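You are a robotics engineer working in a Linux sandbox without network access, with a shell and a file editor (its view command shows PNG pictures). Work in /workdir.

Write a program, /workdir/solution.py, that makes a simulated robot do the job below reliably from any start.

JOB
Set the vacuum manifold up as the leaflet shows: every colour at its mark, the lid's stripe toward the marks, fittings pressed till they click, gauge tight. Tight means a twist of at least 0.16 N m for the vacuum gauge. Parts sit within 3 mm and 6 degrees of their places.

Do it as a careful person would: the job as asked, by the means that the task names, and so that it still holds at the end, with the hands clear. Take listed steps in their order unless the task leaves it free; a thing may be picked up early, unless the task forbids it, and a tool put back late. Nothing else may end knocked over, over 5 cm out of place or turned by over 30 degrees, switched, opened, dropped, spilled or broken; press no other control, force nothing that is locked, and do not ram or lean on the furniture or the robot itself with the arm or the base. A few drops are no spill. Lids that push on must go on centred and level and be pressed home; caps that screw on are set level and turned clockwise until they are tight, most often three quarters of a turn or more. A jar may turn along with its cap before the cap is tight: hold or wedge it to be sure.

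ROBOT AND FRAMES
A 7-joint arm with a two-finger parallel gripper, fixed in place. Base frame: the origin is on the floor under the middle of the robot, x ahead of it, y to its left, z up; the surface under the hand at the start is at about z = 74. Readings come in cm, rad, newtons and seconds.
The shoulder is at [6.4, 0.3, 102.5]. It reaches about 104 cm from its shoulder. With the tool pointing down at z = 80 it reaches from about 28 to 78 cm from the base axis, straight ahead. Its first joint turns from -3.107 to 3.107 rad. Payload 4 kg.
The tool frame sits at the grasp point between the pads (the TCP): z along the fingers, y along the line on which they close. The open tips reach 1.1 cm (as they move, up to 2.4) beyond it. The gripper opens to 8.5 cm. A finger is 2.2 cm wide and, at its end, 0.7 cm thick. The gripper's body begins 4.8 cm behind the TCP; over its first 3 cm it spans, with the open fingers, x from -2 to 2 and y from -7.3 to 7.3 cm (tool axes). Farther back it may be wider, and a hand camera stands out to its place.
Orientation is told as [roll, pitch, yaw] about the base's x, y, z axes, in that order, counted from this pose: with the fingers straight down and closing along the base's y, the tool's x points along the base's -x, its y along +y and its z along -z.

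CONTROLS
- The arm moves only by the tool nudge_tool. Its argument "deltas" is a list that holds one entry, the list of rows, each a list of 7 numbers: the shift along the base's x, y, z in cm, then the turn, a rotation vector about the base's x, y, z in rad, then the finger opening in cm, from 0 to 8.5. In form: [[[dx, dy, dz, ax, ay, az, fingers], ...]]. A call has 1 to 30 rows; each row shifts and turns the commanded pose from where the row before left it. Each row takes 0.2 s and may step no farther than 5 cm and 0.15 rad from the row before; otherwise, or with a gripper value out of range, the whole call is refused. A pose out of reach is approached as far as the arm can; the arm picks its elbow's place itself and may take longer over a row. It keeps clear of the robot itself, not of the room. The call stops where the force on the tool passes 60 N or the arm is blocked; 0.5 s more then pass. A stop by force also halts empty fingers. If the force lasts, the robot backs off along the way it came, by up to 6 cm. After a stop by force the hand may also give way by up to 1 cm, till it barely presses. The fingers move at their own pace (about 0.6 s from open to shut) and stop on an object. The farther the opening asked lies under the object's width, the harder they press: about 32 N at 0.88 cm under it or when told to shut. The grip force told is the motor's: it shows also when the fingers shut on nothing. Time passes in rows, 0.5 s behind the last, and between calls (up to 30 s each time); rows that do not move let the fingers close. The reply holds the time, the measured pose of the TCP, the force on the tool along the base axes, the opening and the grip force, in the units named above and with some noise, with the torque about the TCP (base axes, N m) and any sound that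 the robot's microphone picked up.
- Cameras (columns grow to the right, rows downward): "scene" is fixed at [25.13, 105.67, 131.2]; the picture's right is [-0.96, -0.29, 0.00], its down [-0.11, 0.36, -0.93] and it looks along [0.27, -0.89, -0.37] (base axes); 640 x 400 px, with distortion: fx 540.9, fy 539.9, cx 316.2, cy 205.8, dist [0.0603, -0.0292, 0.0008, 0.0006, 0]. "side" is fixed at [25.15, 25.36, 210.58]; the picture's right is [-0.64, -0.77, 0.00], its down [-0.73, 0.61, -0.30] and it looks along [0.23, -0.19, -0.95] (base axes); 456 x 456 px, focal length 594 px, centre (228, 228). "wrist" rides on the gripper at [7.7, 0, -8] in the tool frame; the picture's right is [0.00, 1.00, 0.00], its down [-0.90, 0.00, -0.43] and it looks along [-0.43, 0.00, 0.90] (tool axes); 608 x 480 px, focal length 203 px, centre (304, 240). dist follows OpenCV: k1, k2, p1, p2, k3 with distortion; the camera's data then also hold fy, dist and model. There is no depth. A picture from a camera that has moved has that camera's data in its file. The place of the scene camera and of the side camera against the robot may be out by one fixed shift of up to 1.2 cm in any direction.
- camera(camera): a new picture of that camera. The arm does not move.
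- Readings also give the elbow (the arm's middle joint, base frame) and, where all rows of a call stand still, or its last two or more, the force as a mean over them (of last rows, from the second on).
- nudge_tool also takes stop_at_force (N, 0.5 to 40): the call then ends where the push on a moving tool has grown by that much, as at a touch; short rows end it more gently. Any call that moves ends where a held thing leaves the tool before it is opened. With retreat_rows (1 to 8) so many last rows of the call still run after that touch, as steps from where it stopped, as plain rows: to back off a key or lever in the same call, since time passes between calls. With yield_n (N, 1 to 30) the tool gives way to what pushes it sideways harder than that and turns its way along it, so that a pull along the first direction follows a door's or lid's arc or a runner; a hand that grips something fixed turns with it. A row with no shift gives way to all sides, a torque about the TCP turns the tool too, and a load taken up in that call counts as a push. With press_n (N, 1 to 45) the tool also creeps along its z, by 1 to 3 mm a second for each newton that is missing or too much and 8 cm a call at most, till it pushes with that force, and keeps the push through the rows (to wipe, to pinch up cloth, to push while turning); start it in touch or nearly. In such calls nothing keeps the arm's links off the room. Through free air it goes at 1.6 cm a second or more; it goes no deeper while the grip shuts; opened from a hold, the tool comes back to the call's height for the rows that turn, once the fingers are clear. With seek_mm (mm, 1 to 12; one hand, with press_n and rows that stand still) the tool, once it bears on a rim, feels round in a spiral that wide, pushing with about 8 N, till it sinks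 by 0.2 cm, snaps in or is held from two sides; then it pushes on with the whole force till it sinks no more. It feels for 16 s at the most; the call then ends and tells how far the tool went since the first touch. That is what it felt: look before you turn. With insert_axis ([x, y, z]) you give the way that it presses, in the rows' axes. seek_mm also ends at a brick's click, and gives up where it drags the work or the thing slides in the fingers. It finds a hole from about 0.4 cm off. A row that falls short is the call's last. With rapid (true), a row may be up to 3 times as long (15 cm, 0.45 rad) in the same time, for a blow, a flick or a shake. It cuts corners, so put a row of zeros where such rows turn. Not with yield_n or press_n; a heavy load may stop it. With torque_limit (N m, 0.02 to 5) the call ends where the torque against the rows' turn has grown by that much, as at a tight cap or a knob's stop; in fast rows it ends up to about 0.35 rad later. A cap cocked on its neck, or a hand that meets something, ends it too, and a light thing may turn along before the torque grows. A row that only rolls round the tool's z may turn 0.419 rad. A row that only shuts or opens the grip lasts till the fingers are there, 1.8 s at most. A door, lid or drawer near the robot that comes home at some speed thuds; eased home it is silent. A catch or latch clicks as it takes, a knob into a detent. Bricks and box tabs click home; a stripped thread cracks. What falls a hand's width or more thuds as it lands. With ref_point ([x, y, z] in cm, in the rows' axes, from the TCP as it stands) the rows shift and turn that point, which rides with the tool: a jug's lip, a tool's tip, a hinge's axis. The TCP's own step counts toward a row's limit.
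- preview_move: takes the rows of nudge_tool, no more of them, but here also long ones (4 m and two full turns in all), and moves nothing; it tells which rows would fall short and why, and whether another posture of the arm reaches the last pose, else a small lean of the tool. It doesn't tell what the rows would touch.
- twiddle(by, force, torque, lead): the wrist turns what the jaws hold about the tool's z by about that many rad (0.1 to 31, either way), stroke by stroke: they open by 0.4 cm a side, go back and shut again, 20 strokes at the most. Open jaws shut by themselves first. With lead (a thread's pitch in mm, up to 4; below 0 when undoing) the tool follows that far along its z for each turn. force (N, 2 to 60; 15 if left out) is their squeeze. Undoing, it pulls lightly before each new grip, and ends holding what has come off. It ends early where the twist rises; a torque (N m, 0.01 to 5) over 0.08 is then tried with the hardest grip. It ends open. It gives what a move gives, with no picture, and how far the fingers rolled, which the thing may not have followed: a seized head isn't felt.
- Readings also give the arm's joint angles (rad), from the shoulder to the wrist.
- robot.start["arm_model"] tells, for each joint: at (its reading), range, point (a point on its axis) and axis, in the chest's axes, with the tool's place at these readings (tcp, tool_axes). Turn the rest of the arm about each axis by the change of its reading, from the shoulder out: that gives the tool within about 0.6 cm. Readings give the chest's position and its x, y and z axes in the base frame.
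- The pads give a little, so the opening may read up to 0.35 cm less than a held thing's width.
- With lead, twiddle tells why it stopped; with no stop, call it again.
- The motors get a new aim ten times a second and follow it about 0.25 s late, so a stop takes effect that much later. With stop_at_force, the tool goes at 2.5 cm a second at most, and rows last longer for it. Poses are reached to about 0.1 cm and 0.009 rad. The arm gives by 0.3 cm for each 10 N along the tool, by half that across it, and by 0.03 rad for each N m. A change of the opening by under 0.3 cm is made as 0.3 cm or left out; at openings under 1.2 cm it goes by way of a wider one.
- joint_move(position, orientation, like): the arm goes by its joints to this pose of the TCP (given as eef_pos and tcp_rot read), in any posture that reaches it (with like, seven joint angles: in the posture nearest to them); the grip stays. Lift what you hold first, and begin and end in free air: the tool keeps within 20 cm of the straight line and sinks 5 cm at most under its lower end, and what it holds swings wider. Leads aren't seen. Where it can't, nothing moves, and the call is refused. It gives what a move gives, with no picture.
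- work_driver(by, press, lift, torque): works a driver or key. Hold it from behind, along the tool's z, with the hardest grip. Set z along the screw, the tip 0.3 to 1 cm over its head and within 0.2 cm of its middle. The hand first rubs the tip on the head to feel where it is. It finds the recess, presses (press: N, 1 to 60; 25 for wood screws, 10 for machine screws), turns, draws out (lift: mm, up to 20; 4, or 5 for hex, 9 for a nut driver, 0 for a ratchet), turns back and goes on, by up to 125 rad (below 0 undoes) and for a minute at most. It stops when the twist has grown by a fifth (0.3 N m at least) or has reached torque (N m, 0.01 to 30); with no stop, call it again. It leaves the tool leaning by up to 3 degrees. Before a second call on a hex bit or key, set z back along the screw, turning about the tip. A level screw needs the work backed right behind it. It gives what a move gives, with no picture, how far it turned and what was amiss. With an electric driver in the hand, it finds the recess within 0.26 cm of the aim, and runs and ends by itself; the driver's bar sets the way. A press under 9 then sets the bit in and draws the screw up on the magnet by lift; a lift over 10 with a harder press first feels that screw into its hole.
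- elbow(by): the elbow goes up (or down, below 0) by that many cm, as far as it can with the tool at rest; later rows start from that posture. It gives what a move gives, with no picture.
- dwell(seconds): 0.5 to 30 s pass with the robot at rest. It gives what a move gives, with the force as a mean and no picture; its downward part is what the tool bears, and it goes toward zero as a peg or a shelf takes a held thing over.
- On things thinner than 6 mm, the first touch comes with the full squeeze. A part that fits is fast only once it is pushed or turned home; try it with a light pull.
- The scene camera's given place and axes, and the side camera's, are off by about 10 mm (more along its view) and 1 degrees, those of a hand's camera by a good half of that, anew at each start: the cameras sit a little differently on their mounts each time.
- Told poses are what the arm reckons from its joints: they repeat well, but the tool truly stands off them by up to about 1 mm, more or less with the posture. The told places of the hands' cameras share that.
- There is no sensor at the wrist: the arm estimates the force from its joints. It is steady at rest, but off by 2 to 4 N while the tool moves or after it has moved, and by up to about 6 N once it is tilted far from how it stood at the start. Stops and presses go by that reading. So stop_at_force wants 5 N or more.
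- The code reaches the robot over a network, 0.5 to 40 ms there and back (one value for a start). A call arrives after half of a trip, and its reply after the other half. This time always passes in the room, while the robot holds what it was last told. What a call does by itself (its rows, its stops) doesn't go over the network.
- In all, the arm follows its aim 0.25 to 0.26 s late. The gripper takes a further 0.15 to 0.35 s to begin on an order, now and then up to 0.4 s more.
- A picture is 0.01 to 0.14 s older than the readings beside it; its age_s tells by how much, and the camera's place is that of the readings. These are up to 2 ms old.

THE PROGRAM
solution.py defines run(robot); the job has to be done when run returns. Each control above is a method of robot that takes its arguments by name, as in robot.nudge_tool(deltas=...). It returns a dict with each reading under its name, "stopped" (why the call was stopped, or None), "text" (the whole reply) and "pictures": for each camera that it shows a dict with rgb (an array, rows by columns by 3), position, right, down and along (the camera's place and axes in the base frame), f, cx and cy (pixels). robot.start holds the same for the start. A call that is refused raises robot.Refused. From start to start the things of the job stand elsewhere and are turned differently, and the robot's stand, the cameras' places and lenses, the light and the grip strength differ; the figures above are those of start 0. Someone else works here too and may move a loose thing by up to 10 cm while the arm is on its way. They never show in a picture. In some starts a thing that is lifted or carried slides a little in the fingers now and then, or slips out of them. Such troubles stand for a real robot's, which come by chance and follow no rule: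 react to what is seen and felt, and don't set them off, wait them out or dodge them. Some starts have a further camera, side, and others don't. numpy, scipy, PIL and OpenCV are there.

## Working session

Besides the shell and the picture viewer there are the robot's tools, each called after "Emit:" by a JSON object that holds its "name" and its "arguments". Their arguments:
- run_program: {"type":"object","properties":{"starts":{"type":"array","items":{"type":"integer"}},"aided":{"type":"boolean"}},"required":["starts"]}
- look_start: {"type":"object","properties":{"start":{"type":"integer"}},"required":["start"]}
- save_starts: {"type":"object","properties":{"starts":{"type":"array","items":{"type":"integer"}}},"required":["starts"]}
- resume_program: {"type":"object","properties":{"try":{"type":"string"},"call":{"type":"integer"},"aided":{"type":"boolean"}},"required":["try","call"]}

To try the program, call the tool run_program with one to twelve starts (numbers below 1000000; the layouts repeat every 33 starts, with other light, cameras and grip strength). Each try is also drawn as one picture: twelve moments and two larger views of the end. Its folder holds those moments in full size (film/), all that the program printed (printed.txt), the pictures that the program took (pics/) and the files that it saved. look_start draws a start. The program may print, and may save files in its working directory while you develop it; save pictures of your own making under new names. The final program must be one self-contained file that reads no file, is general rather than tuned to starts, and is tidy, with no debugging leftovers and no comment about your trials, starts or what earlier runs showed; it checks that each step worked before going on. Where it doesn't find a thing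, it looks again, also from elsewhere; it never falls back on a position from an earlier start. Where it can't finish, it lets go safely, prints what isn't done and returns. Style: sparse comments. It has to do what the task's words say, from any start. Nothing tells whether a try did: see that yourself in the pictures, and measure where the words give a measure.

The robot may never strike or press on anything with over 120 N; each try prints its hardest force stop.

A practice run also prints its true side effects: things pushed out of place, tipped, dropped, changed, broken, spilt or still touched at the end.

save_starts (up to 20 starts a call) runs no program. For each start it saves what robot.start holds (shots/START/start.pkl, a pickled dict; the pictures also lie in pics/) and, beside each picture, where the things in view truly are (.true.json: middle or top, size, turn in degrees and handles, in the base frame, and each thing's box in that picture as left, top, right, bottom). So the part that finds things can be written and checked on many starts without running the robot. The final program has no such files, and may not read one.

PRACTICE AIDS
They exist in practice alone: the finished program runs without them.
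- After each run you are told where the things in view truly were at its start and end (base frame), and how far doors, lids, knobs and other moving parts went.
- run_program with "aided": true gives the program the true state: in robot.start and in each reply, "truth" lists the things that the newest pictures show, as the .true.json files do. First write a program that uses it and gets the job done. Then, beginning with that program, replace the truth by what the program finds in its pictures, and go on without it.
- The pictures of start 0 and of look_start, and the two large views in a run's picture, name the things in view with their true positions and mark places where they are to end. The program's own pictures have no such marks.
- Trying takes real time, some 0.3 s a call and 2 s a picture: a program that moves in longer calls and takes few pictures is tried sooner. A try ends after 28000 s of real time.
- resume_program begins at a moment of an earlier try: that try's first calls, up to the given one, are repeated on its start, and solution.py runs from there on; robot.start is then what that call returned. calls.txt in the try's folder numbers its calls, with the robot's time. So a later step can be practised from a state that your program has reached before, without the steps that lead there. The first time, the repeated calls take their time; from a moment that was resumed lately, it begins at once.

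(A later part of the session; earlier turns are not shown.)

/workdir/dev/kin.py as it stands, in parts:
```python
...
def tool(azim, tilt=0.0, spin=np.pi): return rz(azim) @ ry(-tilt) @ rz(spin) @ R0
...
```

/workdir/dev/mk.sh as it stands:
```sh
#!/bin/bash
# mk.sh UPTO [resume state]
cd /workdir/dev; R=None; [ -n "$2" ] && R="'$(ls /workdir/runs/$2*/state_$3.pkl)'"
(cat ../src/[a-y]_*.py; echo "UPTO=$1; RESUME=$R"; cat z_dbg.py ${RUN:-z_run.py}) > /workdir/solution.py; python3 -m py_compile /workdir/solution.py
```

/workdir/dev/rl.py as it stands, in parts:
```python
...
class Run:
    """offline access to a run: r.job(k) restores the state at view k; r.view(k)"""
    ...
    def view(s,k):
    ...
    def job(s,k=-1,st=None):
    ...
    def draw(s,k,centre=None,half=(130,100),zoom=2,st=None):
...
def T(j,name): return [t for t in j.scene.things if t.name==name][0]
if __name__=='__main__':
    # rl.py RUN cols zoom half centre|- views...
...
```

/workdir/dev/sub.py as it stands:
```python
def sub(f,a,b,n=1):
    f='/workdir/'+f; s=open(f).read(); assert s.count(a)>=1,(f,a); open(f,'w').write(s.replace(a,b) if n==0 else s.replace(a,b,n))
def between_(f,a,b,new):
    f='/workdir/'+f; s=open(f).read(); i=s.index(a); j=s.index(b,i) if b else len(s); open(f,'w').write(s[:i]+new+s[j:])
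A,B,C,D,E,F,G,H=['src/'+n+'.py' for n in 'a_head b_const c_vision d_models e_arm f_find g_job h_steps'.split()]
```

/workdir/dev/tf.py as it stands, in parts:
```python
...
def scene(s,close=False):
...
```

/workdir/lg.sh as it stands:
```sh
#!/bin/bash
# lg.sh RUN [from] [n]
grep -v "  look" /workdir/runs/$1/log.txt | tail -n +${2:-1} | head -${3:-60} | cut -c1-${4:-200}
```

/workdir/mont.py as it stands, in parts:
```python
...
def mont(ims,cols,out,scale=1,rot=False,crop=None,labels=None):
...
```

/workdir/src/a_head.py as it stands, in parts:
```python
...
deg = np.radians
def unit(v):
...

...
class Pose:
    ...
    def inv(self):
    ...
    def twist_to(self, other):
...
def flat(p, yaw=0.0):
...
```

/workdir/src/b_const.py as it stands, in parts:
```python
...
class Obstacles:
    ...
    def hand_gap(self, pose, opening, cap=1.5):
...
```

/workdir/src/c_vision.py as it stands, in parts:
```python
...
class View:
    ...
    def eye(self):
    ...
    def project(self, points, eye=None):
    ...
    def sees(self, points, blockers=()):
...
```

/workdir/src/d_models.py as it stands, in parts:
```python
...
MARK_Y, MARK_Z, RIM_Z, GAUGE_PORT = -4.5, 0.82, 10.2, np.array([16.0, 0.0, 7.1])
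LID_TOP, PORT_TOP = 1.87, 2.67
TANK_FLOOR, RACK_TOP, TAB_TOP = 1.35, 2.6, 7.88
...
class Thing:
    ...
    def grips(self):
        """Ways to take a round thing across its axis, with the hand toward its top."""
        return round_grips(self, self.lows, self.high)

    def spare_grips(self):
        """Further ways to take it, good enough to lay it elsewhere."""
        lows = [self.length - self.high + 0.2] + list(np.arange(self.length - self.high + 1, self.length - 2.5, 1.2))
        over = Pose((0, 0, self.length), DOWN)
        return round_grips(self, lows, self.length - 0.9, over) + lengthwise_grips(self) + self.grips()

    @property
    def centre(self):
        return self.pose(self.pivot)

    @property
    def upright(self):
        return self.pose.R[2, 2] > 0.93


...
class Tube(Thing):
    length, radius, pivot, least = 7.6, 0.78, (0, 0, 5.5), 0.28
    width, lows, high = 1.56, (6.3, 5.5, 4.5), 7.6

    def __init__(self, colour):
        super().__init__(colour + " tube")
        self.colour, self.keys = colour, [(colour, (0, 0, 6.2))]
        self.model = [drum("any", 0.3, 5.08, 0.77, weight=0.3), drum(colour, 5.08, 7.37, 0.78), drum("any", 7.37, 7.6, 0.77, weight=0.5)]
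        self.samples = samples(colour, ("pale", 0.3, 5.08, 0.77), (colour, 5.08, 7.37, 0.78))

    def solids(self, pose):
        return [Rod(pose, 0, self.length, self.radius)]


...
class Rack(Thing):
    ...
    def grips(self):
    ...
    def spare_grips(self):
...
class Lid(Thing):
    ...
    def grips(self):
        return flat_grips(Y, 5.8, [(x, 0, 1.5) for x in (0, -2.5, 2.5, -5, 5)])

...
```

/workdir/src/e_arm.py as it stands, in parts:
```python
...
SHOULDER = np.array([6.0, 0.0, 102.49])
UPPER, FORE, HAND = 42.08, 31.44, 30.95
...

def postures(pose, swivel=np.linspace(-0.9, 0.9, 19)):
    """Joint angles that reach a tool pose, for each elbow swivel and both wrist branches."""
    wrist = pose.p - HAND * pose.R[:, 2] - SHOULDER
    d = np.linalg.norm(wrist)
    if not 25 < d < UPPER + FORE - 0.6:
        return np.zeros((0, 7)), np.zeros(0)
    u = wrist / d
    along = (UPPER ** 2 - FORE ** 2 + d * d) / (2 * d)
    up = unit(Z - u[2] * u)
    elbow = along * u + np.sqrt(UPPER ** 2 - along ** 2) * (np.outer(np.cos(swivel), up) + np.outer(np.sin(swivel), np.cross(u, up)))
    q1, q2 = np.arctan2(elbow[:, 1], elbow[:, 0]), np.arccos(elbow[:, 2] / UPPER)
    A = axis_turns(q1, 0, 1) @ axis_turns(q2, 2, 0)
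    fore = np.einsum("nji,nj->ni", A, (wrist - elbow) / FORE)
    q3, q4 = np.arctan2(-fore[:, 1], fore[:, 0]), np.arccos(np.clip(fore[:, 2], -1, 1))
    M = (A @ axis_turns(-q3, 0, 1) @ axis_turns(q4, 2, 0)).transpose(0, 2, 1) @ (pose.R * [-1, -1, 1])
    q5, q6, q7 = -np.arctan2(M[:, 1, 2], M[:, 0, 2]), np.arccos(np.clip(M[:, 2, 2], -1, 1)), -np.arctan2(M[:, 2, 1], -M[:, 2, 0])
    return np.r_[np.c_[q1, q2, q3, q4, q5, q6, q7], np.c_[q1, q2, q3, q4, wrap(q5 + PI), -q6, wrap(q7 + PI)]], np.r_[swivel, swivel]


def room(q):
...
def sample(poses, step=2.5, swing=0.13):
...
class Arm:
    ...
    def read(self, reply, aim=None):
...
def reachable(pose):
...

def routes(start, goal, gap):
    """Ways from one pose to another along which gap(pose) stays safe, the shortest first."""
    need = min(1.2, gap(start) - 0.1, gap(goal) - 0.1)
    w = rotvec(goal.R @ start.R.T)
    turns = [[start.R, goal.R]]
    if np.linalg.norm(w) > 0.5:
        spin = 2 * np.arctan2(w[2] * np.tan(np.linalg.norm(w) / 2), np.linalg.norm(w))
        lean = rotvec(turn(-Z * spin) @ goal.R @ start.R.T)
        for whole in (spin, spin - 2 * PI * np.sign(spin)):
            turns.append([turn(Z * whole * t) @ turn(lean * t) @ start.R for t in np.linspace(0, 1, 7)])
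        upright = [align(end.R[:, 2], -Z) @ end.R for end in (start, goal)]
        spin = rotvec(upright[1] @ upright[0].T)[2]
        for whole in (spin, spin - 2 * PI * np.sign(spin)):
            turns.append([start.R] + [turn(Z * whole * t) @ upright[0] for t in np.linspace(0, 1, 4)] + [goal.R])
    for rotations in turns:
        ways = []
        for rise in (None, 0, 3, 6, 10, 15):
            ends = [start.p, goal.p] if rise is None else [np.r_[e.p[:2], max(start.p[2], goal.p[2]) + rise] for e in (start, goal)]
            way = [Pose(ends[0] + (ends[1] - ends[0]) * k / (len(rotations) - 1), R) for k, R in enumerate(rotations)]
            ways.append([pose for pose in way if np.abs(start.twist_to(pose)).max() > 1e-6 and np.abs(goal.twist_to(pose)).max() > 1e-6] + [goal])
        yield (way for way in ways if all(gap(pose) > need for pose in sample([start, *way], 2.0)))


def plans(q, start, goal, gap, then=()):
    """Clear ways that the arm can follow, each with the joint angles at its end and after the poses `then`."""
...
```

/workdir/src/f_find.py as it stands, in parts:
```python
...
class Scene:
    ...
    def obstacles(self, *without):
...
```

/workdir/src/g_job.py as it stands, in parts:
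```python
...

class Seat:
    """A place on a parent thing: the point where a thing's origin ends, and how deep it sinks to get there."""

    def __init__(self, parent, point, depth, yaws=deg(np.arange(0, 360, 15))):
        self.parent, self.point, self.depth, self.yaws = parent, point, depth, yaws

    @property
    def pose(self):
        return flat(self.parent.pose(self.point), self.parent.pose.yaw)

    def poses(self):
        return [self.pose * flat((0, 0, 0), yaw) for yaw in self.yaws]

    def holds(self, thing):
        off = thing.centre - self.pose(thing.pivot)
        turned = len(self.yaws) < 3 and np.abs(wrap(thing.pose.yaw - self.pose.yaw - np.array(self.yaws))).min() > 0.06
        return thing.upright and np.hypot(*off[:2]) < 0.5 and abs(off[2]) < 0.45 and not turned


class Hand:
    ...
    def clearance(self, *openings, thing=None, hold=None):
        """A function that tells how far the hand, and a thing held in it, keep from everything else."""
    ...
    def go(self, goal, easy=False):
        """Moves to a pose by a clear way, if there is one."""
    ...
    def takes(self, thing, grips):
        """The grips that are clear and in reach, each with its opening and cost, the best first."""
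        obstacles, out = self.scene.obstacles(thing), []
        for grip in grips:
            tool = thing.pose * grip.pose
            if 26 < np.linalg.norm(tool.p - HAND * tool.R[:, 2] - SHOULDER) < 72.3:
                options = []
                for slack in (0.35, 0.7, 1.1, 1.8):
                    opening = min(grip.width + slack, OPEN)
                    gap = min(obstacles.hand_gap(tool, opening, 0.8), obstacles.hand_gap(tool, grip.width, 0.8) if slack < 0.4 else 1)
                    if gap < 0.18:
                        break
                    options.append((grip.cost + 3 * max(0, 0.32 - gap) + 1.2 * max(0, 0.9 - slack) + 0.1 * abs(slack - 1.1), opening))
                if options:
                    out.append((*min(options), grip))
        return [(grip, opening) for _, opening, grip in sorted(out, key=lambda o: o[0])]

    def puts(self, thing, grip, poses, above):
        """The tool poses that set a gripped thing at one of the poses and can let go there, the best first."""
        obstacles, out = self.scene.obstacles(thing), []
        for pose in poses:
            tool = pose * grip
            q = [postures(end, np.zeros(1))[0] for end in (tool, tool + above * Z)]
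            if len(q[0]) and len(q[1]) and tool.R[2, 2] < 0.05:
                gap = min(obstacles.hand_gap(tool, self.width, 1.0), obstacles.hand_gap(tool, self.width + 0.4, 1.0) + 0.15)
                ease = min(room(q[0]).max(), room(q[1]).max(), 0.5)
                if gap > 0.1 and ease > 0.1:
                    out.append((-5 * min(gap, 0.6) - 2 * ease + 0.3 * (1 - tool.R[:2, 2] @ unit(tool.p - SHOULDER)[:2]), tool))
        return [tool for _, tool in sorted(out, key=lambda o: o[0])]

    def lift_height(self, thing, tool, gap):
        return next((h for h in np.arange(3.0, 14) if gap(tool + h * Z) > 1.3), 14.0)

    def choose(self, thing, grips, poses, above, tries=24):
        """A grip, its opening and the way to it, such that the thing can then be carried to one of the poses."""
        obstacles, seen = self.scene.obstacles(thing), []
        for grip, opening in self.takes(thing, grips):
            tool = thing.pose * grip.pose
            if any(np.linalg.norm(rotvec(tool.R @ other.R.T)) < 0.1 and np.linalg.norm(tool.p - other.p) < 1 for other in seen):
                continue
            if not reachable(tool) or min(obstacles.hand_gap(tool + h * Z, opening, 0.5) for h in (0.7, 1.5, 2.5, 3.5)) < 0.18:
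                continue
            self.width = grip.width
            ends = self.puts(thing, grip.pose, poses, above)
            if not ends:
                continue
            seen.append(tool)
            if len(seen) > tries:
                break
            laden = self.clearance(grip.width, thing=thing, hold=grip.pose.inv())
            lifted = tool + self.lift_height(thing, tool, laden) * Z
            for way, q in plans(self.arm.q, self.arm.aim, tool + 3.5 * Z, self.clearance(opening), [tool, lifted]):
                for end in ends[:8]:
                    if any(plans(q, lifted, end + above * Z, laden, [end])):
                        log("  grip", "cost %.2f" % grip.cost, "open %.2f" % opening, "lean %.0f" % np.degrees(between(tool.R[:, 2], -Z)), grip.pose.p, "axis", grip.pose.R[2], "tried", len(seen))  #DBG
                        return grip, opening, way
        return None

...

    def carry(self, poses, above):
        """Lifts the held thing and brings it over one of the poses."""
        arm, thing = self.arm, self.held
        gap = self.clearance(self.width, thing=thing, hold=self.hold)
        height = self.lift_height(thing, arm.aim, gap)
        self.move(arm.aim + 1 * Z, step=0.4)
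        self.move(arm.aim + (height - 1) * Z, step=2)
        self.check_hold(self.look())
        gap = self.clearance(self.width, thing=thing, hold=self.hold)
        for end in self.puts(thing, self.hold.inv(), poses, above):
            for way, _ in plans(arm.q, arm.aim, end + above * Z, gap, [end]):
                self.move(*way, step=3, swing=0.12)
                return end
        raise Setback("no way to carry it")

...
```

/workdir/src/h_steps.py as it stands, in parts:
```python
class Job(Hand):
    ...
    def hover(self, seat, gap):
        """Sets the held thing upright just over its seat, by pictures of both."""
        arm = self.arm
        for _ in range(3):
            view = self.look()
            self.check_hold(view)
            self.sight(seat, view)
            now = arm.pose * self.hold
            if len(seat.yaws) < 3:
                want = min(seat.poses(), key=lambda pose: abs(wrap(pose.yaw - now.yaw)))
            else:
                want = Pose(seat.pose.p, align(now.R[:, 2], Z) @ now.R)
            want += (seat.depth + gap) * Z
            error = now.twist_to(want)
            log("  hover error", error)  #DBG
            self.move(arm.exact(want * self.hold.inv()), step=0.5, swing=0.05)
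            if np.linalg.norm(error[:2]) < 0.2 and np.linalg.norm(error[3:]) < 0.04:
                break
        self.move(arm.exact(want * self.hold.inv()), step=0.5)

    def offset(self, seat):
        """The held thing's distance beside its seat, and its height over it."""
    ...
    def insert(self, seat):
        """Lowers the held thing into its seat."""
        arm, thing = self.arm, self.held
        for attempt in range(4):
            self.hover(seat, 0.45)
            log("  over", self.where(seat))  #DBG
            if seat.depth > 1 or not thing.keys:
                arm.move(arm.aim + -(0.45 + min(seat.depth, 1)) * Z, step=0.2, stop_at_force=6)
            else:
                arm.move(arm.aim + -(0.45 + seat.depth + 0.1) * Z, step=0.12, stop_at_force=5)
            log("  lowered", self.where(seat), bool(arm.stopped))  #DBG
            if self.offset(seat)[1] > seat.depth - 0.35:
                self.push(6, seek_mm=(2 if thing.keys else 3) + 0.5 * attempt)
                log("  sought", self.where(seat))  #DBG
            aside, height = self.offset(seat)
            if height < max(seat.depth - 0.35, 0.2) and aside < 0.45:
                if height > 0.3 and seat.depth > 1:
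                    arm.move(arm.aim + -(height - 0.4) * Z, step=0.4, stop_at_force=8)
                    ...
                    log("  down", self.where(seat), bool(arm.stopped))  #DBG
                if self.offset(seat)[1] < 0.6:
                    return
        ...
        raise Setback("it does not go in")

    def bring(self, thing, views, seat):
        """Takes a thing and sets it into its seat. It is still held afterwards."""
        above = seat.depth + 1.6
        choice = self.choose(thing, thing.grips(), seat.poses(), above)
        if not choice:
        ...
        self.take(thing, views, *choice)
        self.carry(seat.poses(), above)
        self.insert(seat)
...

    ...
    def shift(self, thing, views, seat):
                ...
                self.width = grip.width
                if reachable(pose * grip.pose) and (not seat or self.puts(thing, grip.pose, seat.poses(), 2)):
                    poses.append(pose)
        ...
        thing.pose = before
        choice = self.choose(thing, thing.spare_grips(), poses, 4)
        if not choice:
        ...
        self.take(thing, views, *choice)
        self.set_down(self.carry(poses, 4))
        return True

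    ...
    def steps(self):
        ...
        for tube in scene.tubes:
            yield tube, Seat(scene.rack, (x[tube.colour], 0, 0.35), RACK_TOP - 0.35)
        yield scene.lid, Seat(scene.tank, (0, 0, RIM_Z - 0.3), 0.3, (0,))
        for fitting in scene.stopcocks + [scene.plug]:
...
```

```bash
cd /workdir/dev; ../lg.sh 017_start1 1 8; cat > pl.py <<'E'
from rl import *
import time,lib
lib.log=log
def plan(run,view,name,spare=False):
    r=Run(run); j=r.job(view); t=T(j,name); seat=[s for th,s in j.steps() if th is t][0]
    t0=time.time(); gs=t.grips(); tk=j.takes(t,gs); print(len(gs),'grips',len(tk),'takes %.1fs'%(time.time()-t0))
    ob=j.scene.obstacles(t); n=0
    for g,o in tk[:40:5]:
        j.width=g.width; tool=t.pose*g.pose
        print(' ',g.pose.p,g.pose.R[2],'%.2f'%o,'reach',reachable(tool),'up',[round(ob.hand_gap(tool+h*Z,o,0.5),2) for h in (0.7,1.5,2.5,3.5)],'puts',len(j.puts(t,g.pose,seat.poses(),seat.depth+1.6)),'best gap %.2f'%max(ob.hand_gap(p*g.pose,g.width) for p in seat.poses()))
    t0=time.time(); print(j.choose(t,gs,seat.poses(),seat.depth+1.6) is not None,'%.1fs'%(time.time()-t0))
    return r,j,t,seat
if __name__=='__main__': plan(sys.argv[1],int(sys.argv[2]),sys.argv[3])
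E
python3 pl.py 017_start1 2 "red tube"
```

```text
 170     0 red tube attempt 0
 174   425   refit red tube 0.60 162 [-0.08  0.02 -0.18]
 174   425   refit green tube 0.41 177 [-0.08 -0.01 -0.15]
 174   425   refit blue tube 0.40 172 [-0.08  0.11 -0.23]
 174   425   refit green stopcock 0.67 74 [-0.11  0.   -0.16]
 174   425   searched ['red stopcock'] missing ['red stopcock']
 174   425   at [71.6  24.62 75.22] [0.03 0.   1.  ] yaw -0.2 merit 0.60 seat [69.18  1.12 75.73]
 174   425   SETBACK no grip
1296 grips 467 takes 0.8s
  [0.   0.   8.75] [ 0.  0. -1.] 2.66 reach True up [0.5, 0.5, 0.5, 0.5] puts 9 best gap 0.22
  [0.   0.   8.75] [ 0.  0. -1.] 2.66 reach True up [0.5, 0.5, 0.5, 0.5] puts 9 best gap 0.22
  [-0.    0.    8.75] [ 0.  0. -1.] 2.66 reach True up [0.5, 0.5, 0.5, 0.5] puts 9 best gap 0.22
  [-0.   -0.    8.75] [ 0.  0. -1.] 2.66 reach True up [0.5, 0.5, 0.5, 0.5] puts 9 best gap 0.22
  [ 0.   -0.    8.75] [ 0.  0. -1.] 2.66 reach True up [0.5, 0.5, 0.5, 0.5] puts 9 best gap 0.22
  [0.   0.   8.75] [-0. -0. -1.] 2.66 reach True up [0.5, 0.5, 0.5, 0.5] puts 9 best gap 0.22
  [0.   0.   8.75] [-0. -0. -1.] 2.66 reach True up [0.5, 0.5, 0.5, 0.5] puts 9 best gap 0.22
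  [-0.    0.    8.75] [-0. -0. -1.] 2.66 reach True up [0.5, 0.5, 0.5, 0.5] puts 9 best gap 0.22
False 14.4s
```

```bash
cd /workdir/dev; python3 - <<'E'
from pl import *
r=Run('017_start1'); j=r.job(2); t=T(j,'red tube'); seat=[s for th,s in j.steps() if th is t][0]
print(j.arm.aim.p,j.arm.q)
for g,o in j.takes(t,t.grips())[:12:2]:
    j.width=g.width; tool=t.pose*g.pose; above=seat.depth+1.6
    ends=j.puts(t,g.pose,seat.poses(),above)
    laden=j.clearance(g.width,thing=t,hold=g.pose.inv()); h=j.lift_height(t,tool,laden); lifted=tool+h*Z
    gap=j.clearance(o)
    print('lift',h,'routes',[len(list(w)) for w in routes(j.arm.aim,tool+3.5*Z,gap)],'plans',len(list(plans(j.arm.q,j.arm.aim,tool+3.5*Z,gap))),len(list(plans(j.arm.q,j.arm.aim,tool+3.5*Z,gap,[tool,lifted]))), 'wrist d',np.linalg.norm(lifted.p-HAND*lifted.R[:,2]-SHOULDER),np.linalg.norm(tool.p-HAND*tool.R[:,2]-SHOULDER))
E
```

```text
[67.34 29.56 82.9 ] [ 0.45  1.07 -0.01  0.73  0.04  1.31 -0.51]
lift 4.0 routes [5, 5, 5, 5, 5] plans 1 1 wrist d 72.90583135831294 72.11075802417889
lift 4.0 routes [5, 5, 5, 5, 5] plans 1 1 wrist d 72.90611084982126 72.11103963005046
lift 4.0 routes [5, 5, 5, 5, 5] plans 1 1 wrist d 72.90492716659479 72.10984000184126
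lift 4.0 routes [5, 5, 5, 5, 5] plans 1 1 wrist d 72.90259741772788 72.1074805189409
lift 4.0 routes [5, 5, 5, 5, 5] plans 1 1 wrist d 72.89974578473546 72.10459332745546
lift 4.0 routes [5] plans 1 1 wrist d 72.89713634542996 72.10195203259758
```

```bash
cd /workdir/dev; python3 - <<'E'
from sub import *
sub(E,'''def routes(start, goal, gap):
    """Ways from one pose to another along which gap(pose) stays safe, the shortest first."""
    need = min(1.2, gap(start) - 0.1, gap(goal) - 0.1)
''','''def wrist(pose):
    return pose.p - HAND * pose.R[:, 2] - SHOULDER


def drawn_in(pose):
    """The pose, shifted toward the base as far as it takes to be well in reach."""
    x, y, z = wrist(pose)
    return pose + np.array([x, y, 0]) * min(0, np.sqrt(max(71.5 ** 2 - z * z, 0)) / np.hypot(x, y) - 1)


def routes(start, goal, gap):
    """Ways from one pose to another along which gap(pose) stays safe, the shortest first."""
    tight = [(end.p, gap(end) - 0.1) for end in (start, goal)]

    def safe(pose):
        return gap(pose) > min([1.2] + [least + 0.25 * max(0, np.linalg.norm(pose.p - p) - 2) for p, least in tight])

''')
sub(E,'''            way = [Pose(ends[0] + (ends[1] - ends[0]) * k / (len(rotations) - 1), R) for k, R in enumerate(rotations)]
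            ways.append([pose for pose in way if np.abs(start.twist_to(pose)).max() > 1e-6 and np.abs(goal.twist_to(pose)).max() > 1e-6] + [goal])
        yield (way for way in ways if all(gap(pose) > need for pose in sample([start, *way], 2.0)))''','''            way = [Pose(ends[0] + (ends[1] - ends[0]) * k / (len(rotations) - 1), R) for k, R in enumerate(rotations)]
            ways.append([drawn_in(pose) for pose in way if min(np.abs(end.twist_to(pose)).max() for end in (start, goal)) > 1e-6] + [goal])
        yield (way for way in ways if all(map(safe, sample([start, *way], 2.0))))''')
sub(E,'''    wrist = pose.p - HAND * pose.R[:, 2] - SHOULDER
    d = np.linalg.norm(wrist)
    if not 25 < d < UPPER + FORE - 0.6:
        return np.zeros((0, 7)), np.zeros(0)
    u = wrist / d''','''    d = np.linalg.norm(wrist(pose))
    if not 25 < d < UPPER + FORE - 0.6:
        return np.zeros((0, 7)), np.zeros(0)
    u = wrist(pose) / d''')
sub(E,'(wrist - elbow) / FORE','(d * u - elbow) / FORE')
s=open('/workdir/'+E).read(); w='''def wrist(pose):
    return pose.p - HAND * pose.R[:, 2] - SHOULDER


'''
s=s.replace(w,'').replace('def postures(',w+'def postures('); open('/workdir/'+E,'w').write(s)
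sub(G,'np.linalg.norm(tool.p - HAND * tool.R[:, 2] - SHOULDER) < 72.3','np.linalg.norm(wrist(tool)) < 72.0')
sub(G,'if gap(tool + h * Z) > 1.3), 14.0)','if gap(tool + h * Z) > 0.9), 14.0)')
E
for t in red blue purple; do python3 pl.py 017_start1 2 "$t tube" | tail -2; done
```

```text
  grip cost 0.14 open 2.66 lean 7 [-0.13  0.22  8.73] axis [ 0.14 -0.   -0.99] tried 1
True 0.6s
  grip cost 0.14 open 2.66 lean 8 [-0.18  0.18  8.73] axis [ 0.14  0.   -0.99] tried 1
True 0.5s
  grip cost 0.00 open 2.66 lean 0 [0.   0.   8.75] axis [ 0.  0. -1.] tried 1
True 0.8s
```

```bash
cd /workdir/dev; ./mk.sh 8 015_start1 170
```

```text
(no output)
```

Emit:
{"name": "resume_program", "arguments": {"try": "015_start1", "call": 170}}

```text
start 1: the program ran to its end; ended at 625 s after 96 calls; force stops 0; side effects: none; picture: runs/018_start1/film.png
truly, at the start (base frame, cm): manifold tank middle [68.4, -10.3, 79.1], turned -93.0 degrees; collection rack middle [81.5, -45.6, 78.8], turned -32.0 degrees; manifold lid middle [64.0, -41.2, 76.4], turned -88.0 degrees; red collection tube middle [71.7, 24.7, 79.2], turned -90.0 degrees; yellow collection tube middle [71.7, 12.1, 79.2], turned -90.0 degrees; green collection tube middle [71.7, 20.5, 79.2], turned -90.0 degrees; blue collection tube middle [71.7, 28.9, 79.2], turned -90.0 degrees; purple collection tube middle [71.7, 16.3, 79.2], turned -90.0 degrees; red stopcock middle [55.4, 12.1, 77.1], turned -90.0 degrees; red filter column middle [47.8, 20.9, 74.8], turned -157.0 degrees; yellow stopcock middle [58.7, 23.9, 75.6], turned -70.0 degrees; yellow filter column middle [60.4, 14.2, 75.9], turned -20.0 degrees; green stopcock middle [69.2, 24.2, 75.6], turned -2.0 degrees; green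 filter column middle [48.8, 13.3, 75.2], turned -179.0 degrees; blanking plug middle [47.7, -30.3, 74.6], turned 74.0 degrees; blue stopcock middle [53.5, 24.5, 75.6], turned 13.0 degrees
truly, at the end (base frame, cm): manifold tank middle [68.4, -10.3, 79.1], turned -92.0 degrees; collection rack middle [69.0, -7.2, 79.3], turned -92.0 degrees; manifold lid middle [64.0, -41.2, 76.4], turned -88.0 degrees; red collection tube middle [69.5, 0.9, 79.5], turned -77.0 degrees; yellow collection tube middle [69.3, -2.3, 79.5], turned 118.0 degrees; green collection tube middle [71.7, 20.5, 79.2], turned -90.0 degrees; blue collection tube middle [71.7, 28.9, 79.2], turned -90.0 degrees; purple collection tube middle [71.7, 16.3, 79.2], turned -90.0 degrees; red stopcock middle [55.4, 12.1, 77.1], turned -90.0 degrees; red filter column middle [47.8, 20.9, 74.8], turned -157.0 degrees; yellow stopcock middle [58.7, 23.9, 75.6], turned -70.0 degrees; yellow filter column middle [60.4, 14.2, 75.9], turned -20.0 degrees; green stopcock middle [69.2, 24.2, 75.6], turned -2.0 degrees; green filter column middle [48.8, 13.3, 75.2], turned -179.0 degrees; blanking plug middle [47.7, -30.3, 74.6], turned 74.0 degrees; blue stopcock middle [53.5, 24.5, 75.6], turned 13.0 degrees
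failed green tube
```

```bash
cd /workdir; ./lg.sh 018_start1 1 200 170 | grep -v "refit\|searched" | head -90
```

```text
 170     0 red tube attempt 0
 174   424   at [71.59 24.63 75.22] [ 0.03 -0.    1.  ] yaw -0.2 merit 0.59 seat [69.18  1.12 75.73]
 174   424   grip cost 0.14 open 2.66 lean 7 [-0.13  0.22  8.73] axis [ 0.14 -0.   -0.99] tried 1
 178   431   last look 0.60 41, all 0.58 [-0.    0.01 -0.  ]
 180   434   at grip [-0.01 -0.03 -0.03] [-1.5  0.4  1.5] None
 181   435   shut 1.55 of 1.56 43.5 [-2.  -0.3  2. ] None
 184   437   hold firm 0.41 52 [-0.01 -0.03 -0.01  0.   -0.    0.   -0.  ] slid 0.83 [-0.18  0.01  0.04  0.    0.02  0.   -0.  ]
 186   441   hold firm 0.78 52 [ 0.    0.01  0.   -0.   -0.   -0.    0.  ] slid 0.82 [-0.07  0.02  0.09  0.    0.01 -0.    0.  ]
 186   441   sight tank 0.52 346 [-0.08 -0.    0.06] [0.02 0.03]
 186   441   sight rack 0.65 325 [ 0.21 -0.17  0.31] [0.02 0.02]
 186   441   hover error [-0.25 -0.27 -2.73 -0.01  0.01 -0.  ]
 188   443   hold firm 0.79 52 [ 0.  0.  0. -0.  0. -0.  0.] slid 0.83 [-0.07  0.01  0.08  0.    0.02 -0.    0.  ]
 188   443   sight tank 0.52 328 [0.01 0.03 0.06] [0.02 0.03]
 188   443   sight rack 0.61 347 [ 0.02 -0.01 -0.12] [0.02 0.02]
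 188   443   hover error [ 0.04 -0.03  0.06  0.    0.    0.  ]
 190   444   over [-0.02 -0.01  2.63] tilt [-0.1  0.2] F [ 0.4 -0.5  2.3]
 191   446   lowered [0.03 0.03 1.21] tilt [-0.1  0.2] F [-1.  -1.3  3.5] False
 193   449   down [ 0.02  0.04 -0.3 ] tilt [-0.1  0.2] F [-1.  -0.1  3.2] False
 197   454 red tube attempt 1
 202   459   at [69.61  0.95 75.55] [-0.02 -0.    1.  ] yaw 12.6 merit 0.62 seat [69.29  0.97 75.73]
 202   459 MARK red tube True real 33
 202   459 yellow tube attempt 0
 206   464   at [71.81 11.96 75.28] [-0.01  0.02  1.  ] yaw -0.2 merit 0.60 seat [69.15 -2.32 75.72]
 206   464   grip cost 0.00 open 2.66 lean 1 [0.   0.   8.75] axis [ 0.  0. -1.] tried 1
 211   475   last look 0.61 46, all 0.56 [ 0.01 -0.   -0.  ]
 213   478   at grip [-0.01 -0.01 -0.02] [-1.4 -0.3  0.9] None
 214   479   shut 1.55 of 1.56 43.3 [-1.5 -0.3  1.2] None
 217   481   hold firm 0.70 69 [ 0.01  0.03  0.   -0.    0.    0.   -0.  ] slid 0.74 [-0.05  0.03  0.08 -0.    0.02  0.   -0.  ]
 220   489   hold firm 0.66 68 [ 0.01  0.02  0.01 -0.    0.    0.   -0.  ] slid 0.77 [-0.    0.01  0.03 -0.    0.03  0.   -0.  ]
 220   489   sight tank 0.48 219 [-0.01 -0.01  0.09] [0.03 0.05]
 220   489   sight rack 0.40 253 [ 0.11 -0.01 -0.04] [0.04 0.04]
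 220   489   hover error [-0.12 -0.21 -2.68 -0.01  0.   -0.  ]
 222   491   hold firm 0.74 68 [ 0.01  0.01  0.    0.    0.   -0.   -0.  ] slid 0.76 [-0.01  0.    0.02  0.    0.01  0.   -0.  ]
 222   491   sight tank 0.41 203 [ 0.03 -0.02 -0.05] [0.04 0.04]
 222   491   sight rack 0.41 240 [-0.    0.01 -0.13] [0.03 0.04]
 222   491   hover error [ 0.06 -0.06 -0.   -0.01  0.   -0.  ]
 224   492   over [0.07 0.01 2.69] tilt [0.  0.1] F [-0.9 -0.9  2.7]
 225   494   lowered [ 0.02 -0.04  1.33] tilt [0.3 0.2] F [-3.3 -0.6  2.9] False
 227   497   down [ 0.02 -0.02 -0.18] tilt [0.2 0.1] F [-1.8 -0.6  3.9] False
 231   502 yellow tube attempt 1
 236   507   at [69.39 -2.35 75.66] [-0.02 -0.01  1.  ] yaw -152.6 merit 0.62 seat [69.29 -2.36 75.72]
 236   507 MARK yellow tube True real 71
 236   507 green tube attempt 0
 240   511   at [71.56 20.37 75.26] [0.03 0.01 1.  ] yaw -0.2 merit 0.42 seat [69.15 -5.65 75.71]
 240   511   SETBACK no grip
 242   533 green tube attempt 1
 246   536   at [71.57 20.38 75.19] [0.03 0.   1.  ] yaw -0.2 merit 0.44 seat [69.15 -5.65 75.71]
 246   536   SETBACK no grip
 248   557 green tube attempt 2
 252   559   at [71.58 20.4  75.23] [0.02 0.01 1.  ] yaw -0.2 merit 0.44 seat [69.15 -5.65 75.71]
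 252   559   SETBACK no grip
 254   579 green tube attempt 3
 258   582   at [71.57 20.39 75.22] [0.03 0.01 1.  ] yaw -0.2 merit 0.43 seat [69.15 -5.65 75.71]
 258   582   SETBACK no grip
 260   602 green tube attempt 4
 264   605   at [71.59 20.38 75.26] [0.02 0.01 1.  ] yaw -0.2 merit 0.43 seat [69.15 -5.65 75.71]
 264   605   SETBACK no grip
 266   625 MARK green tube False real 231
```

```bash
cd /workdir/dev; python3 - <<'E'
from sub import *
sub(D,'width, lows, high = 1.56, (6.3, 5.5, 4.5), 7.6','width, lows, high = 1.56, (6.45, 5.5, 4.5), 7.6')
between_(G,'class Seat:','    @property','''class Target:
    """Poses to set a thing at, the height to come in at, and how far short of them it may be let go."""

    def __init__(self, poses, above=4.0, spare=0.0):
        self.poses, self.above, self.spare = poses, above, spare


class Seat:
    """A place on a parent thing: the point where a thing's origin ends, and how deep it sinks to get there."""

    def __init__(self, parent, point, depth, yaws=deg(np.arange(0, 360, 15)), spare=0.0):
        self.parent, self.point, self.depth, self.yaws, self.spare = parent, point, depth, yaws, spare

''')
sub(G,'''    def poses(self):
        return [self.pose * flat((0, 0, 0), yaw) for yaw in self.yaws]
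''','''    def target(self):
        return Target([self.pose * flat((0, 0, 0), yaw) for yaw in self.yaws], self.depth + 1.6, self.spare)
''')
between_(G,'    def puts(','    def lift_height','''    def puts(self, thing, grip, width, target):
        """The tool poses that set a gripped thing at the target and can let go there, the best first."""
        obstacles, out = self.scene.obstacles(thing), []
        for pose in target.poses:
            tool = pose * grip
            q = [postures(end, np.zeros(1))[0] for end in (tool, tool + target.above * Z)]
            if len(q[0]) and len(q[1]) and tool.R[2, 2] < 0.05:
                gaps = [min(obstacles.hand_gap(tool + h * Z, width, 1.0), obstacles.hand_gap(tool + h * Z, width + 0.4, 1.0) + 0.15) for h in {0, target.spare}]
                ease = min(room(q[0]).max(), room(q[1]).max(), 0.5)
                if max(gaps) > 0.1 and ease > 0.1:
                    out.append((-5 * min(*gaps, 0.6) - 2 * ease + 0.3 * (1 - tool.R[:2, 2] @ unit(tool.p - SHOULDER)[:2]), tool))
        return [tool for _, tool in sorted(out, key=lambda o: o[0])]

''')
sub(G,'def choose(self, thing, grips, poses, above, tries=24):','def choose(self, thing, grips, target, tries=24):')
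sub(G,'can then be carried to one of the poses','can then be carried to the target')
sub(G,'''            self.width = grip.width
            ends = self.puts(thing, grip.pose, poses, above)''','''            ends = self.puts(thing, grip.pose, grip.width, target)''')
sub(G,'end + above * Z, laden','end + target.above * Z, laden')
sub(G,'def carry(self, poses, above):','def carry(self, target):')
sub(G,'brings it over one of the poses','brings it over the target')
sub(G,'self.puts(thing, self.hold.inv(), poses, above)','self.puts(thing, self.hold.inv(), self.width, target)')
sub(G,'end + above * Z, gap','end + target.above * Z, gap')
sub(H,'want = min(seat.poses(), key','want = min(seat.target().poses, key')
sub(H,'''        above = seat.depth + 1.6
        choice = self.choose(thing, thing.grips(), seat.poses(), above)''','''        choice = self.choose(thing, thing.grips(), seat.target())''')
sub(H,'self.carry(seat.poses(), above)','self.carry(seat.target())')
sub(H,'''                self.width = grip.width
''','')
sub(H,'self.puts(thing, grip.pose, seat.poses(), 2)','self.puts(thing, grip.pose, grip.width, seat.target())')
sub(H,'thing.spare_grips(), poses, 4)','thing.spare_grips(), Target(poses))')
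sub(H,'self.carry(poses, 4)','self.carry(Target(poses))')
sub(H,'if self.offset(seat)[1] < 0.6:','if self.offset(seat)[1] < max(0.6, seat.spare + 0.1):')
sub(H,'0.35), RACK_TOP - 0.35)','0.35), RACK_TOP - 0.35, spare=1.6)')
sub('dev/pl.py',"len(j.puts(t,g.pose,seat.poses(),seat.depth+1.6))","len(j.puts(t,g.pose,g.width,seat.target()))")
sub('dev/pl.py',"for p in seat.poses()","for p in seat.target().poses")
sub('dev/pl.py',"seat.poses(),seat.depth+1.6)","seat.target())")
E
python3 pl.py 018_start1 22 "green tube"; ./mk.sh 8 018_start1 236
```

```text
1296 grips 546 takes 0.8s
  [0.  0.  8.9] [ 0.  0. -1.] 2.66 reach True up [0.5, 0.5, 0.5, 0.5] puts 23 best gap 0.15
  [0.  0.  8.9] [ 0.  0. -1.] 2.66 reach True up [0.5, 0.5, 0.5, 0.5] puts 23 best gap 0.15
  [-0.   0.   8.9] [ 0.  0. -1.] 2.66 reach True up [0.5, 0.5, 0.5, 0.5] puts 23 best gap 0.15
  [-0.  -0.   8.9] [ 0.  0. -1.] 2.66 reach True up [0.5, 0.5, 0.5, 0.5] puts 23 best gap 0.15
  [ 0.  -0.   8.9] [ 0.  0. -1.] 2.66 reach True up [0.5, 0.5, 0.5, 0.5] puts 23 best gap 0.15
  [0.  0.  8.9] [-0. -0. -1.] 2.66 reach True up [0.5, 0.5, 0.5, 0.5] puts 23 best gap 0.15
  [0.  0.  8.9] [-0. -0. -1.] 2.66 reach True up [0.5, 0.5, 0.5, 0.5] puts 23 best gap 0.15
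  [-0.   0.   8.9] [-0. -0. -1.] 2.66 reach True up [0.5, 0.5, 0.5, 0.5] puts 23 best gap 0.15
False 27.0s
```

Emit:
{"name": "resume_program", "arguments": {"try": "018_start1", "call": 236}}

```text
start 1: the program ran to its end; ended at 680 s after 30 calls; force stops 0; side effects: none; picture: runs/019_start1/film.png
truly, at the start (base frame, cm): manifold tank middle [68.4, -10.3, 79.1], turned -93.0 degrees; collection rack middle [81.5, -45.6, 78.8], turned -32.0 degrees; manifold lid middle [64.0, -41.2, 76.4], turned -88.0 degrees; red collection tube middle [71.7, 24.7, 79.2], turned -90.0 degrees; yellow collection tube middle [71.7, 12.1, 79.2], turned -90.0 degrees; green collection tube middle [71.7, 20.5, 79.2], turned -90.0 degrees; blue collection tube middle [71.7, 28.9, 79.2], turned -90.0 degrees; purple collection tube middle [71.7, 16.3, 79.2], turned -90.0 degrees; red stopcock middle [55.4, 12.1, 77.1], turned -90.0 degrees; red filter column middle [47.8, 20.9, 74.8], turned -157.0 degrees; yellow stopcock middle [58.7, 23.9, 75.6], turned -70.0 degrees; yellow filter column middle [60.4, 14.2, 75.9], turned -20.0 degrees; green stopcock middle [69.2, 24.2, 75.6], turned -2.0 degrees; green filter column middle [48.8, 13.3, 75.2], turned -179.0 degrees; blanking plug middle [47.7, -30.3, 74.6], turned 74.0 degrees; blue stopcock middle [53.5, 24.5, 75.6], turned 13.0 degrees
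truly, at the end (base frame, cm): manifold tank middle [68.4, -10.3, 79.1], turned -92.0 degrees; collection rack middle [69.0, -7.2, 79.3], turned -92.0 degrees; manifold lid middle [64.0, -41.2, 76.4], turned -88.0 degrees; red collection tube middle [69.5, 0.9, 79.5], turned -77.0 degrees; yellow collection tube middle [69.3, -2.3, 79.5], turned 118.0 degrees; green collection tube middle [71.7, 20.5, 79.2], turned -90.0 degrees; blue collection tube middle [71.7, 28.9, 79.2], turned -90.0 degrees; purple collection tube middle [71.7, 16.3, 79.2], turned -90.0 degrees; red stopcock middle [55.4, 12.1, 77.1], turned -90.0 degrees; red filter column middle [47.8, 20.9, 74.8], turned -157.0 degrees; yellow stopcock middle [58.7, 23.9, 75.6], turned -70.0 degrees; yellow filter column middle [60.4, 14.2, 75.9], turned -20.0 degrees; green stopcock middle [69.2, 24.2, 75.6], turned -2.0 degrees; green filter column middle [48.8, 13.3, 75.2], turned -179.0 degrees; blanking plug middle [47.7, -30.3, 74.6], turned 74.0 degrees; blue stopcock middle [53.5, 24.5, 75.6], turned 13.0 degrees
failed green tube
```

```bash
cd /workdir; ./lg.sh 019_start1 1 300 170 | grep -v "refit\|searched\|sight\|hold\|hover" | head -90
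```

```text
 236     0 green tube attempt 0
 240   510   at [71.53 20.37 75.25] [0.03 0.01 1.  ] yaw -0.2 merit 0.42 seat [69.15 -5.65 75.71]
 240   510   SETBACK no grip
 242   542 green tube attempt 1
 246   544   at [71.55 20.37 75.26] [0.03 0.01 1.  ] yaw -0.2 merit 0.42 seat [69.15 -5.65 75.71]
 246   544   SETBACK no grip
 248   576 green tube attempt 2
 252   579   at [71.53 20.4  75.21] [0.03 0.   1.  ] yaw -0.2 merit 0.42 seat [69.15 -5.65 75.71]
 252   579   SETBACK no grip
 254   611 green tube attempt 3
 258   613   at [71.56 20.41 75.19] [0.03 0.   1.  ] yaw -0.2 merit 0.41 seat [69.15 -5.65 75.71]
 258   613   SETBACK no grip
 260   645 green tube attempt 4
 264   648   at [71.54 20.36 75.27] [0.03 0.01 1.  ] yaw -0.2 merit 0.39 seat [69.15 -5.65 75.71]
 264   648   SETBACK no grip
 266   680 MARK green tube False real 295
```

```bash
cd /workdir/dev; python3 - <<'E'
from sub import *
sub(E,'least + 0.25 * max(0, np.linalg.norm(pose.p - p) - 2)','least + 0.25 * max(0, np.linalg.norm((pose.p - p)[:2]) - 1)')
E
for t in green blue purple; do python3 pl.py 018_start1 22 "$t tube" | tail -2; done; python3 pl.py 018_start1 22 lid;  ./mk.sh 8 018_start1 236
```

```text
  grip cost 0.00 open 2.66 lean 1 [0.  0.  8.9] axis [ 0.  0. -1.] tried 1
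True 0.9s
  grip cost 0.14 open 2.66 lean 8 [-0.18  0.18  8.88] axis [ 0.14  0.   -0.99] tried 1
True 0.6s
  grip cost 0.00 open 2.66 lean 0 [0.  0.  8.9] axis [ 0.  0. -1.] tried 1
True 1.0s
190 grips 69 takes 0.3s
  [0.   0.   2.36] [ 0.  0. -1.] 6.90 reach True up [0.5, 0.5, 0.5, 0.5] puts 0 best gap 0.10
  [-0.27  0.    2.56] [ 0.24 -0.   -0.97] 6.90 reach True up [0.5, 0.5, 0.5, 0.5] puts 0 best gap 0.10
  [-0.61  0.    2.64] [-0.47  0.   -0.88] 6.90 reach True up [0.5, 0.5, 0.5, 0.5] puts 0 best gap 0.10
  [-2.38  0.    2.48] [-0.12 -0.   -0.99] 6.90 reach True up [0.5, 0.5, 0.5, 0.5] puts 0 best gap 0.10
  [-2.77  0.    2.56] [ 0.24 -0.   -0.97] 6.90 reach True up [0.5, 0.5, 0.5, 0.5] puts 0 best gap 0.10
  [-2.93  0.    2.62] [ 0.36 -0.   -0.93] 6.90 reach True up [0.5, 0.5, 0.5, 0.5] puts 0 best gap 0.10
  [-1.17  0.    2.51] [ 0.75 -0.   -0.66] 6.90 reach True up [0.5, 0.5, 0.5, 0.5] puts 0 best gap 0.10
  [-5.12  0.    2.48] [ 0.12 -0.   -0.99] 6.90 reach True up [0.5, 0.5, 0.5, 0.5] puts 0 best gap 0.10
False 0.3s
```

```bash
cd /workdir/dev; python3 - <<'E'
from rl import *
ims=[]
for name in ('011_start1','015_start1','010_start15','010_start2'):
    try: r=Run(name)
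    except Exception as e: print(name,e); continue
    lid=r.job(len(r.S)-1).scene.lid
    for k in range(len(r.S)):
        v=r.view(k); e=lid.pose.inv()(v.eye.p)
        if v.sees(lid.pose([(0,0,0)]))[0] and abs(e[1])>0.6*e[2] and np.linalg.norm(e)<30:
            print(name,k,e); 
            im=draw(v,[],lid.pose((0,0,1)),(110,70),3.3)
            M=np.array([[3.3,0,3.3*(110-v.project(lid.pose((0,0,1)))[0][0])],[0,3.3,3.3*(70-v.project(lid.pose((0,0,1)))[0][1])]])
            for z in (0,1.87):
                for u in v.project(lid.pose([(x,np.sign(e[1])*2.9,z) for x in np.linspace(-11.2,11.2,9)]))[0]@M[:,:2].T+M[:,2]: cv2.circle(im,(int(u[0]),int(u[1])),2,(0,0,255),-1)
            ims.append(im)
mont(ims[:4],2,'/workdir/v/a.png')
E
```

```text
011_start1 18 [ -0.43 -20.23  16.39]
011_start1 19 [ -0.49 -20.26  16.07]
010_start15 [Errno 2] No such file or directory: '/workdir/runs/010_start15/views.pkl'
010_start2 [Errno 2] No such file or directory: '/workdir/runs/010_start2/views.pkl'
```

View /workdir/v/a.png

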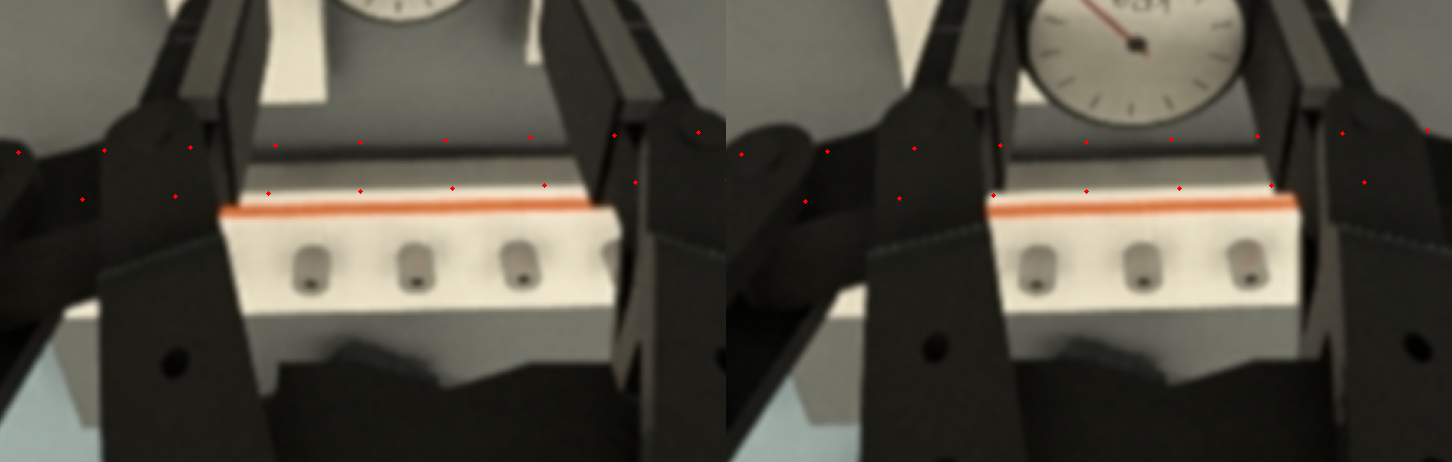

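```bash
cd /workdir/dev; python3 - <<'E'
from sub import *
sub(D,'LID_TOP, PORT_TOP = 1.87, 2.67','LIP, LID_TOP, PORT_TOP = 0.6, 1.87, 2.67')
sub(D,'[(x, 0, 1.5) for x in (0, -2.5, 2.5, -5, 5)]','[(x, 0, 1.9) for x in (0, -2.5, 2.5, -5, 5)]')
sub(H,'RIM_Z - 0.3), 0.3, (0,))','RIM_Z - LIP), LIP, (0,))')
E
python3 pl.py 018_start1 22 lid | tail -2;  ./mk.sh 8 018_start1 236
```

```text
  grip cost 0.00 open 6.90 lean 1 [0.   0.   2.76] axis [ 0.  0. -1.] tried 1
True 0.2s
```

Emit:
{"name": "resume_program", "arguments": {"try": "018_start1", "call": 236}}

```text
start 1: the program ran to its end; ended at 670 s after 131 calls; force stops 0; side effects: none; picture: runs/020_start1/film.png
truly, at the start (base frame, cm): manifold tank middle [68.4, -10.3, 79.1], turned -93.0 degrees; collection rack middle [81.5, -45.6, 78.8], turned -32.0 degrees; manifold lid middle [64.0, -41.2, 76.4], turned -88.0 degrees; red collection tube middle [71.7, 24.7, 79.2], turned -90.0 degrees; yellow collection tube middle [71.7, 12.1, 79.2], turned -90.0 degrees; green collection tube middle [71.7, 20.5, 79.2], turned -90.0 degrees; blue collection tube middle [71.7, 28.9, 79.2], turned -90.0 degrees; purple collection tube middle [71.7, 16.3, 79.2], turned -90.0 degrees; red stopcock middle [55.4, 12.1, 77.1], turned -90.0 degrees; red filter column middle [47.8, 20.9, 74.8], turned -157.0 degrees; yellow stopcock middle [58.7, 23.9, 75.6], turned -70.0 degrees; yellow filter column middle [60.4, 14.2, 75.9], turned -20.0 degrees; green stopcock middle [69.2, 24.2, 75.6], turned -2.0 degrees; green filter column middle [48.8, 13.3, 75.2], turned -179.0 degrees; blanking plug middle [47.7, -30.3, 74.6], turned 74.0 degrees; blue stopcock middle [53.5, 24.5, 75.6], turned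 13.0 degrees
truly, at the end (base frame, cm): manifold tank middle [68.4, -10.3, 79.1], turned -92.0 degrees; collection rack middle [69.0, -7.2, 79.3], turned -92.0 degrees; manifold lid middle [64.0, -41.2, 76.4], turned -88.0 degrees; red collection tube middle [69.5, 1.0, 79.5], turned -77.0 degrees; yellow collection tube middle [69.3, -2.3, 79.5], turned 118.0 degrees; green collection tube middle [69.1, -5.5, 79.5], turned -151.0 degrees; blue collection tube middle [68.9, -12.1, 79.5], turned 103.0 degrees; purple collection tube middle [71.7, 16.3, 79.2], turned -90.0 degrees; red stopcock middle [55.4, 12.1, 77.1], turned -90.0 degrees; red filter column middle [47.8, 20.9, 74.8], turned -157.0 degrees; yellow stopcock middle [58.7, 23.9, 75.6], turned -70.0 degrees; yellow filter column middle [60.4, 14.2, 75.9], turned -20.0 degrees; green stopcock middle [69.2, 24.2, 75.6], turned -2.0 degrees; green filter column middle [48.8, 13.3, 75.2], turned -179.0 degrees; blanking plug middle [47.7, -30.3, 74.6], turned 74.0 degrees; blue stopcock middle [53.5, 24.5, 75.6], turned 13.0 degrees
failed purple tube
```

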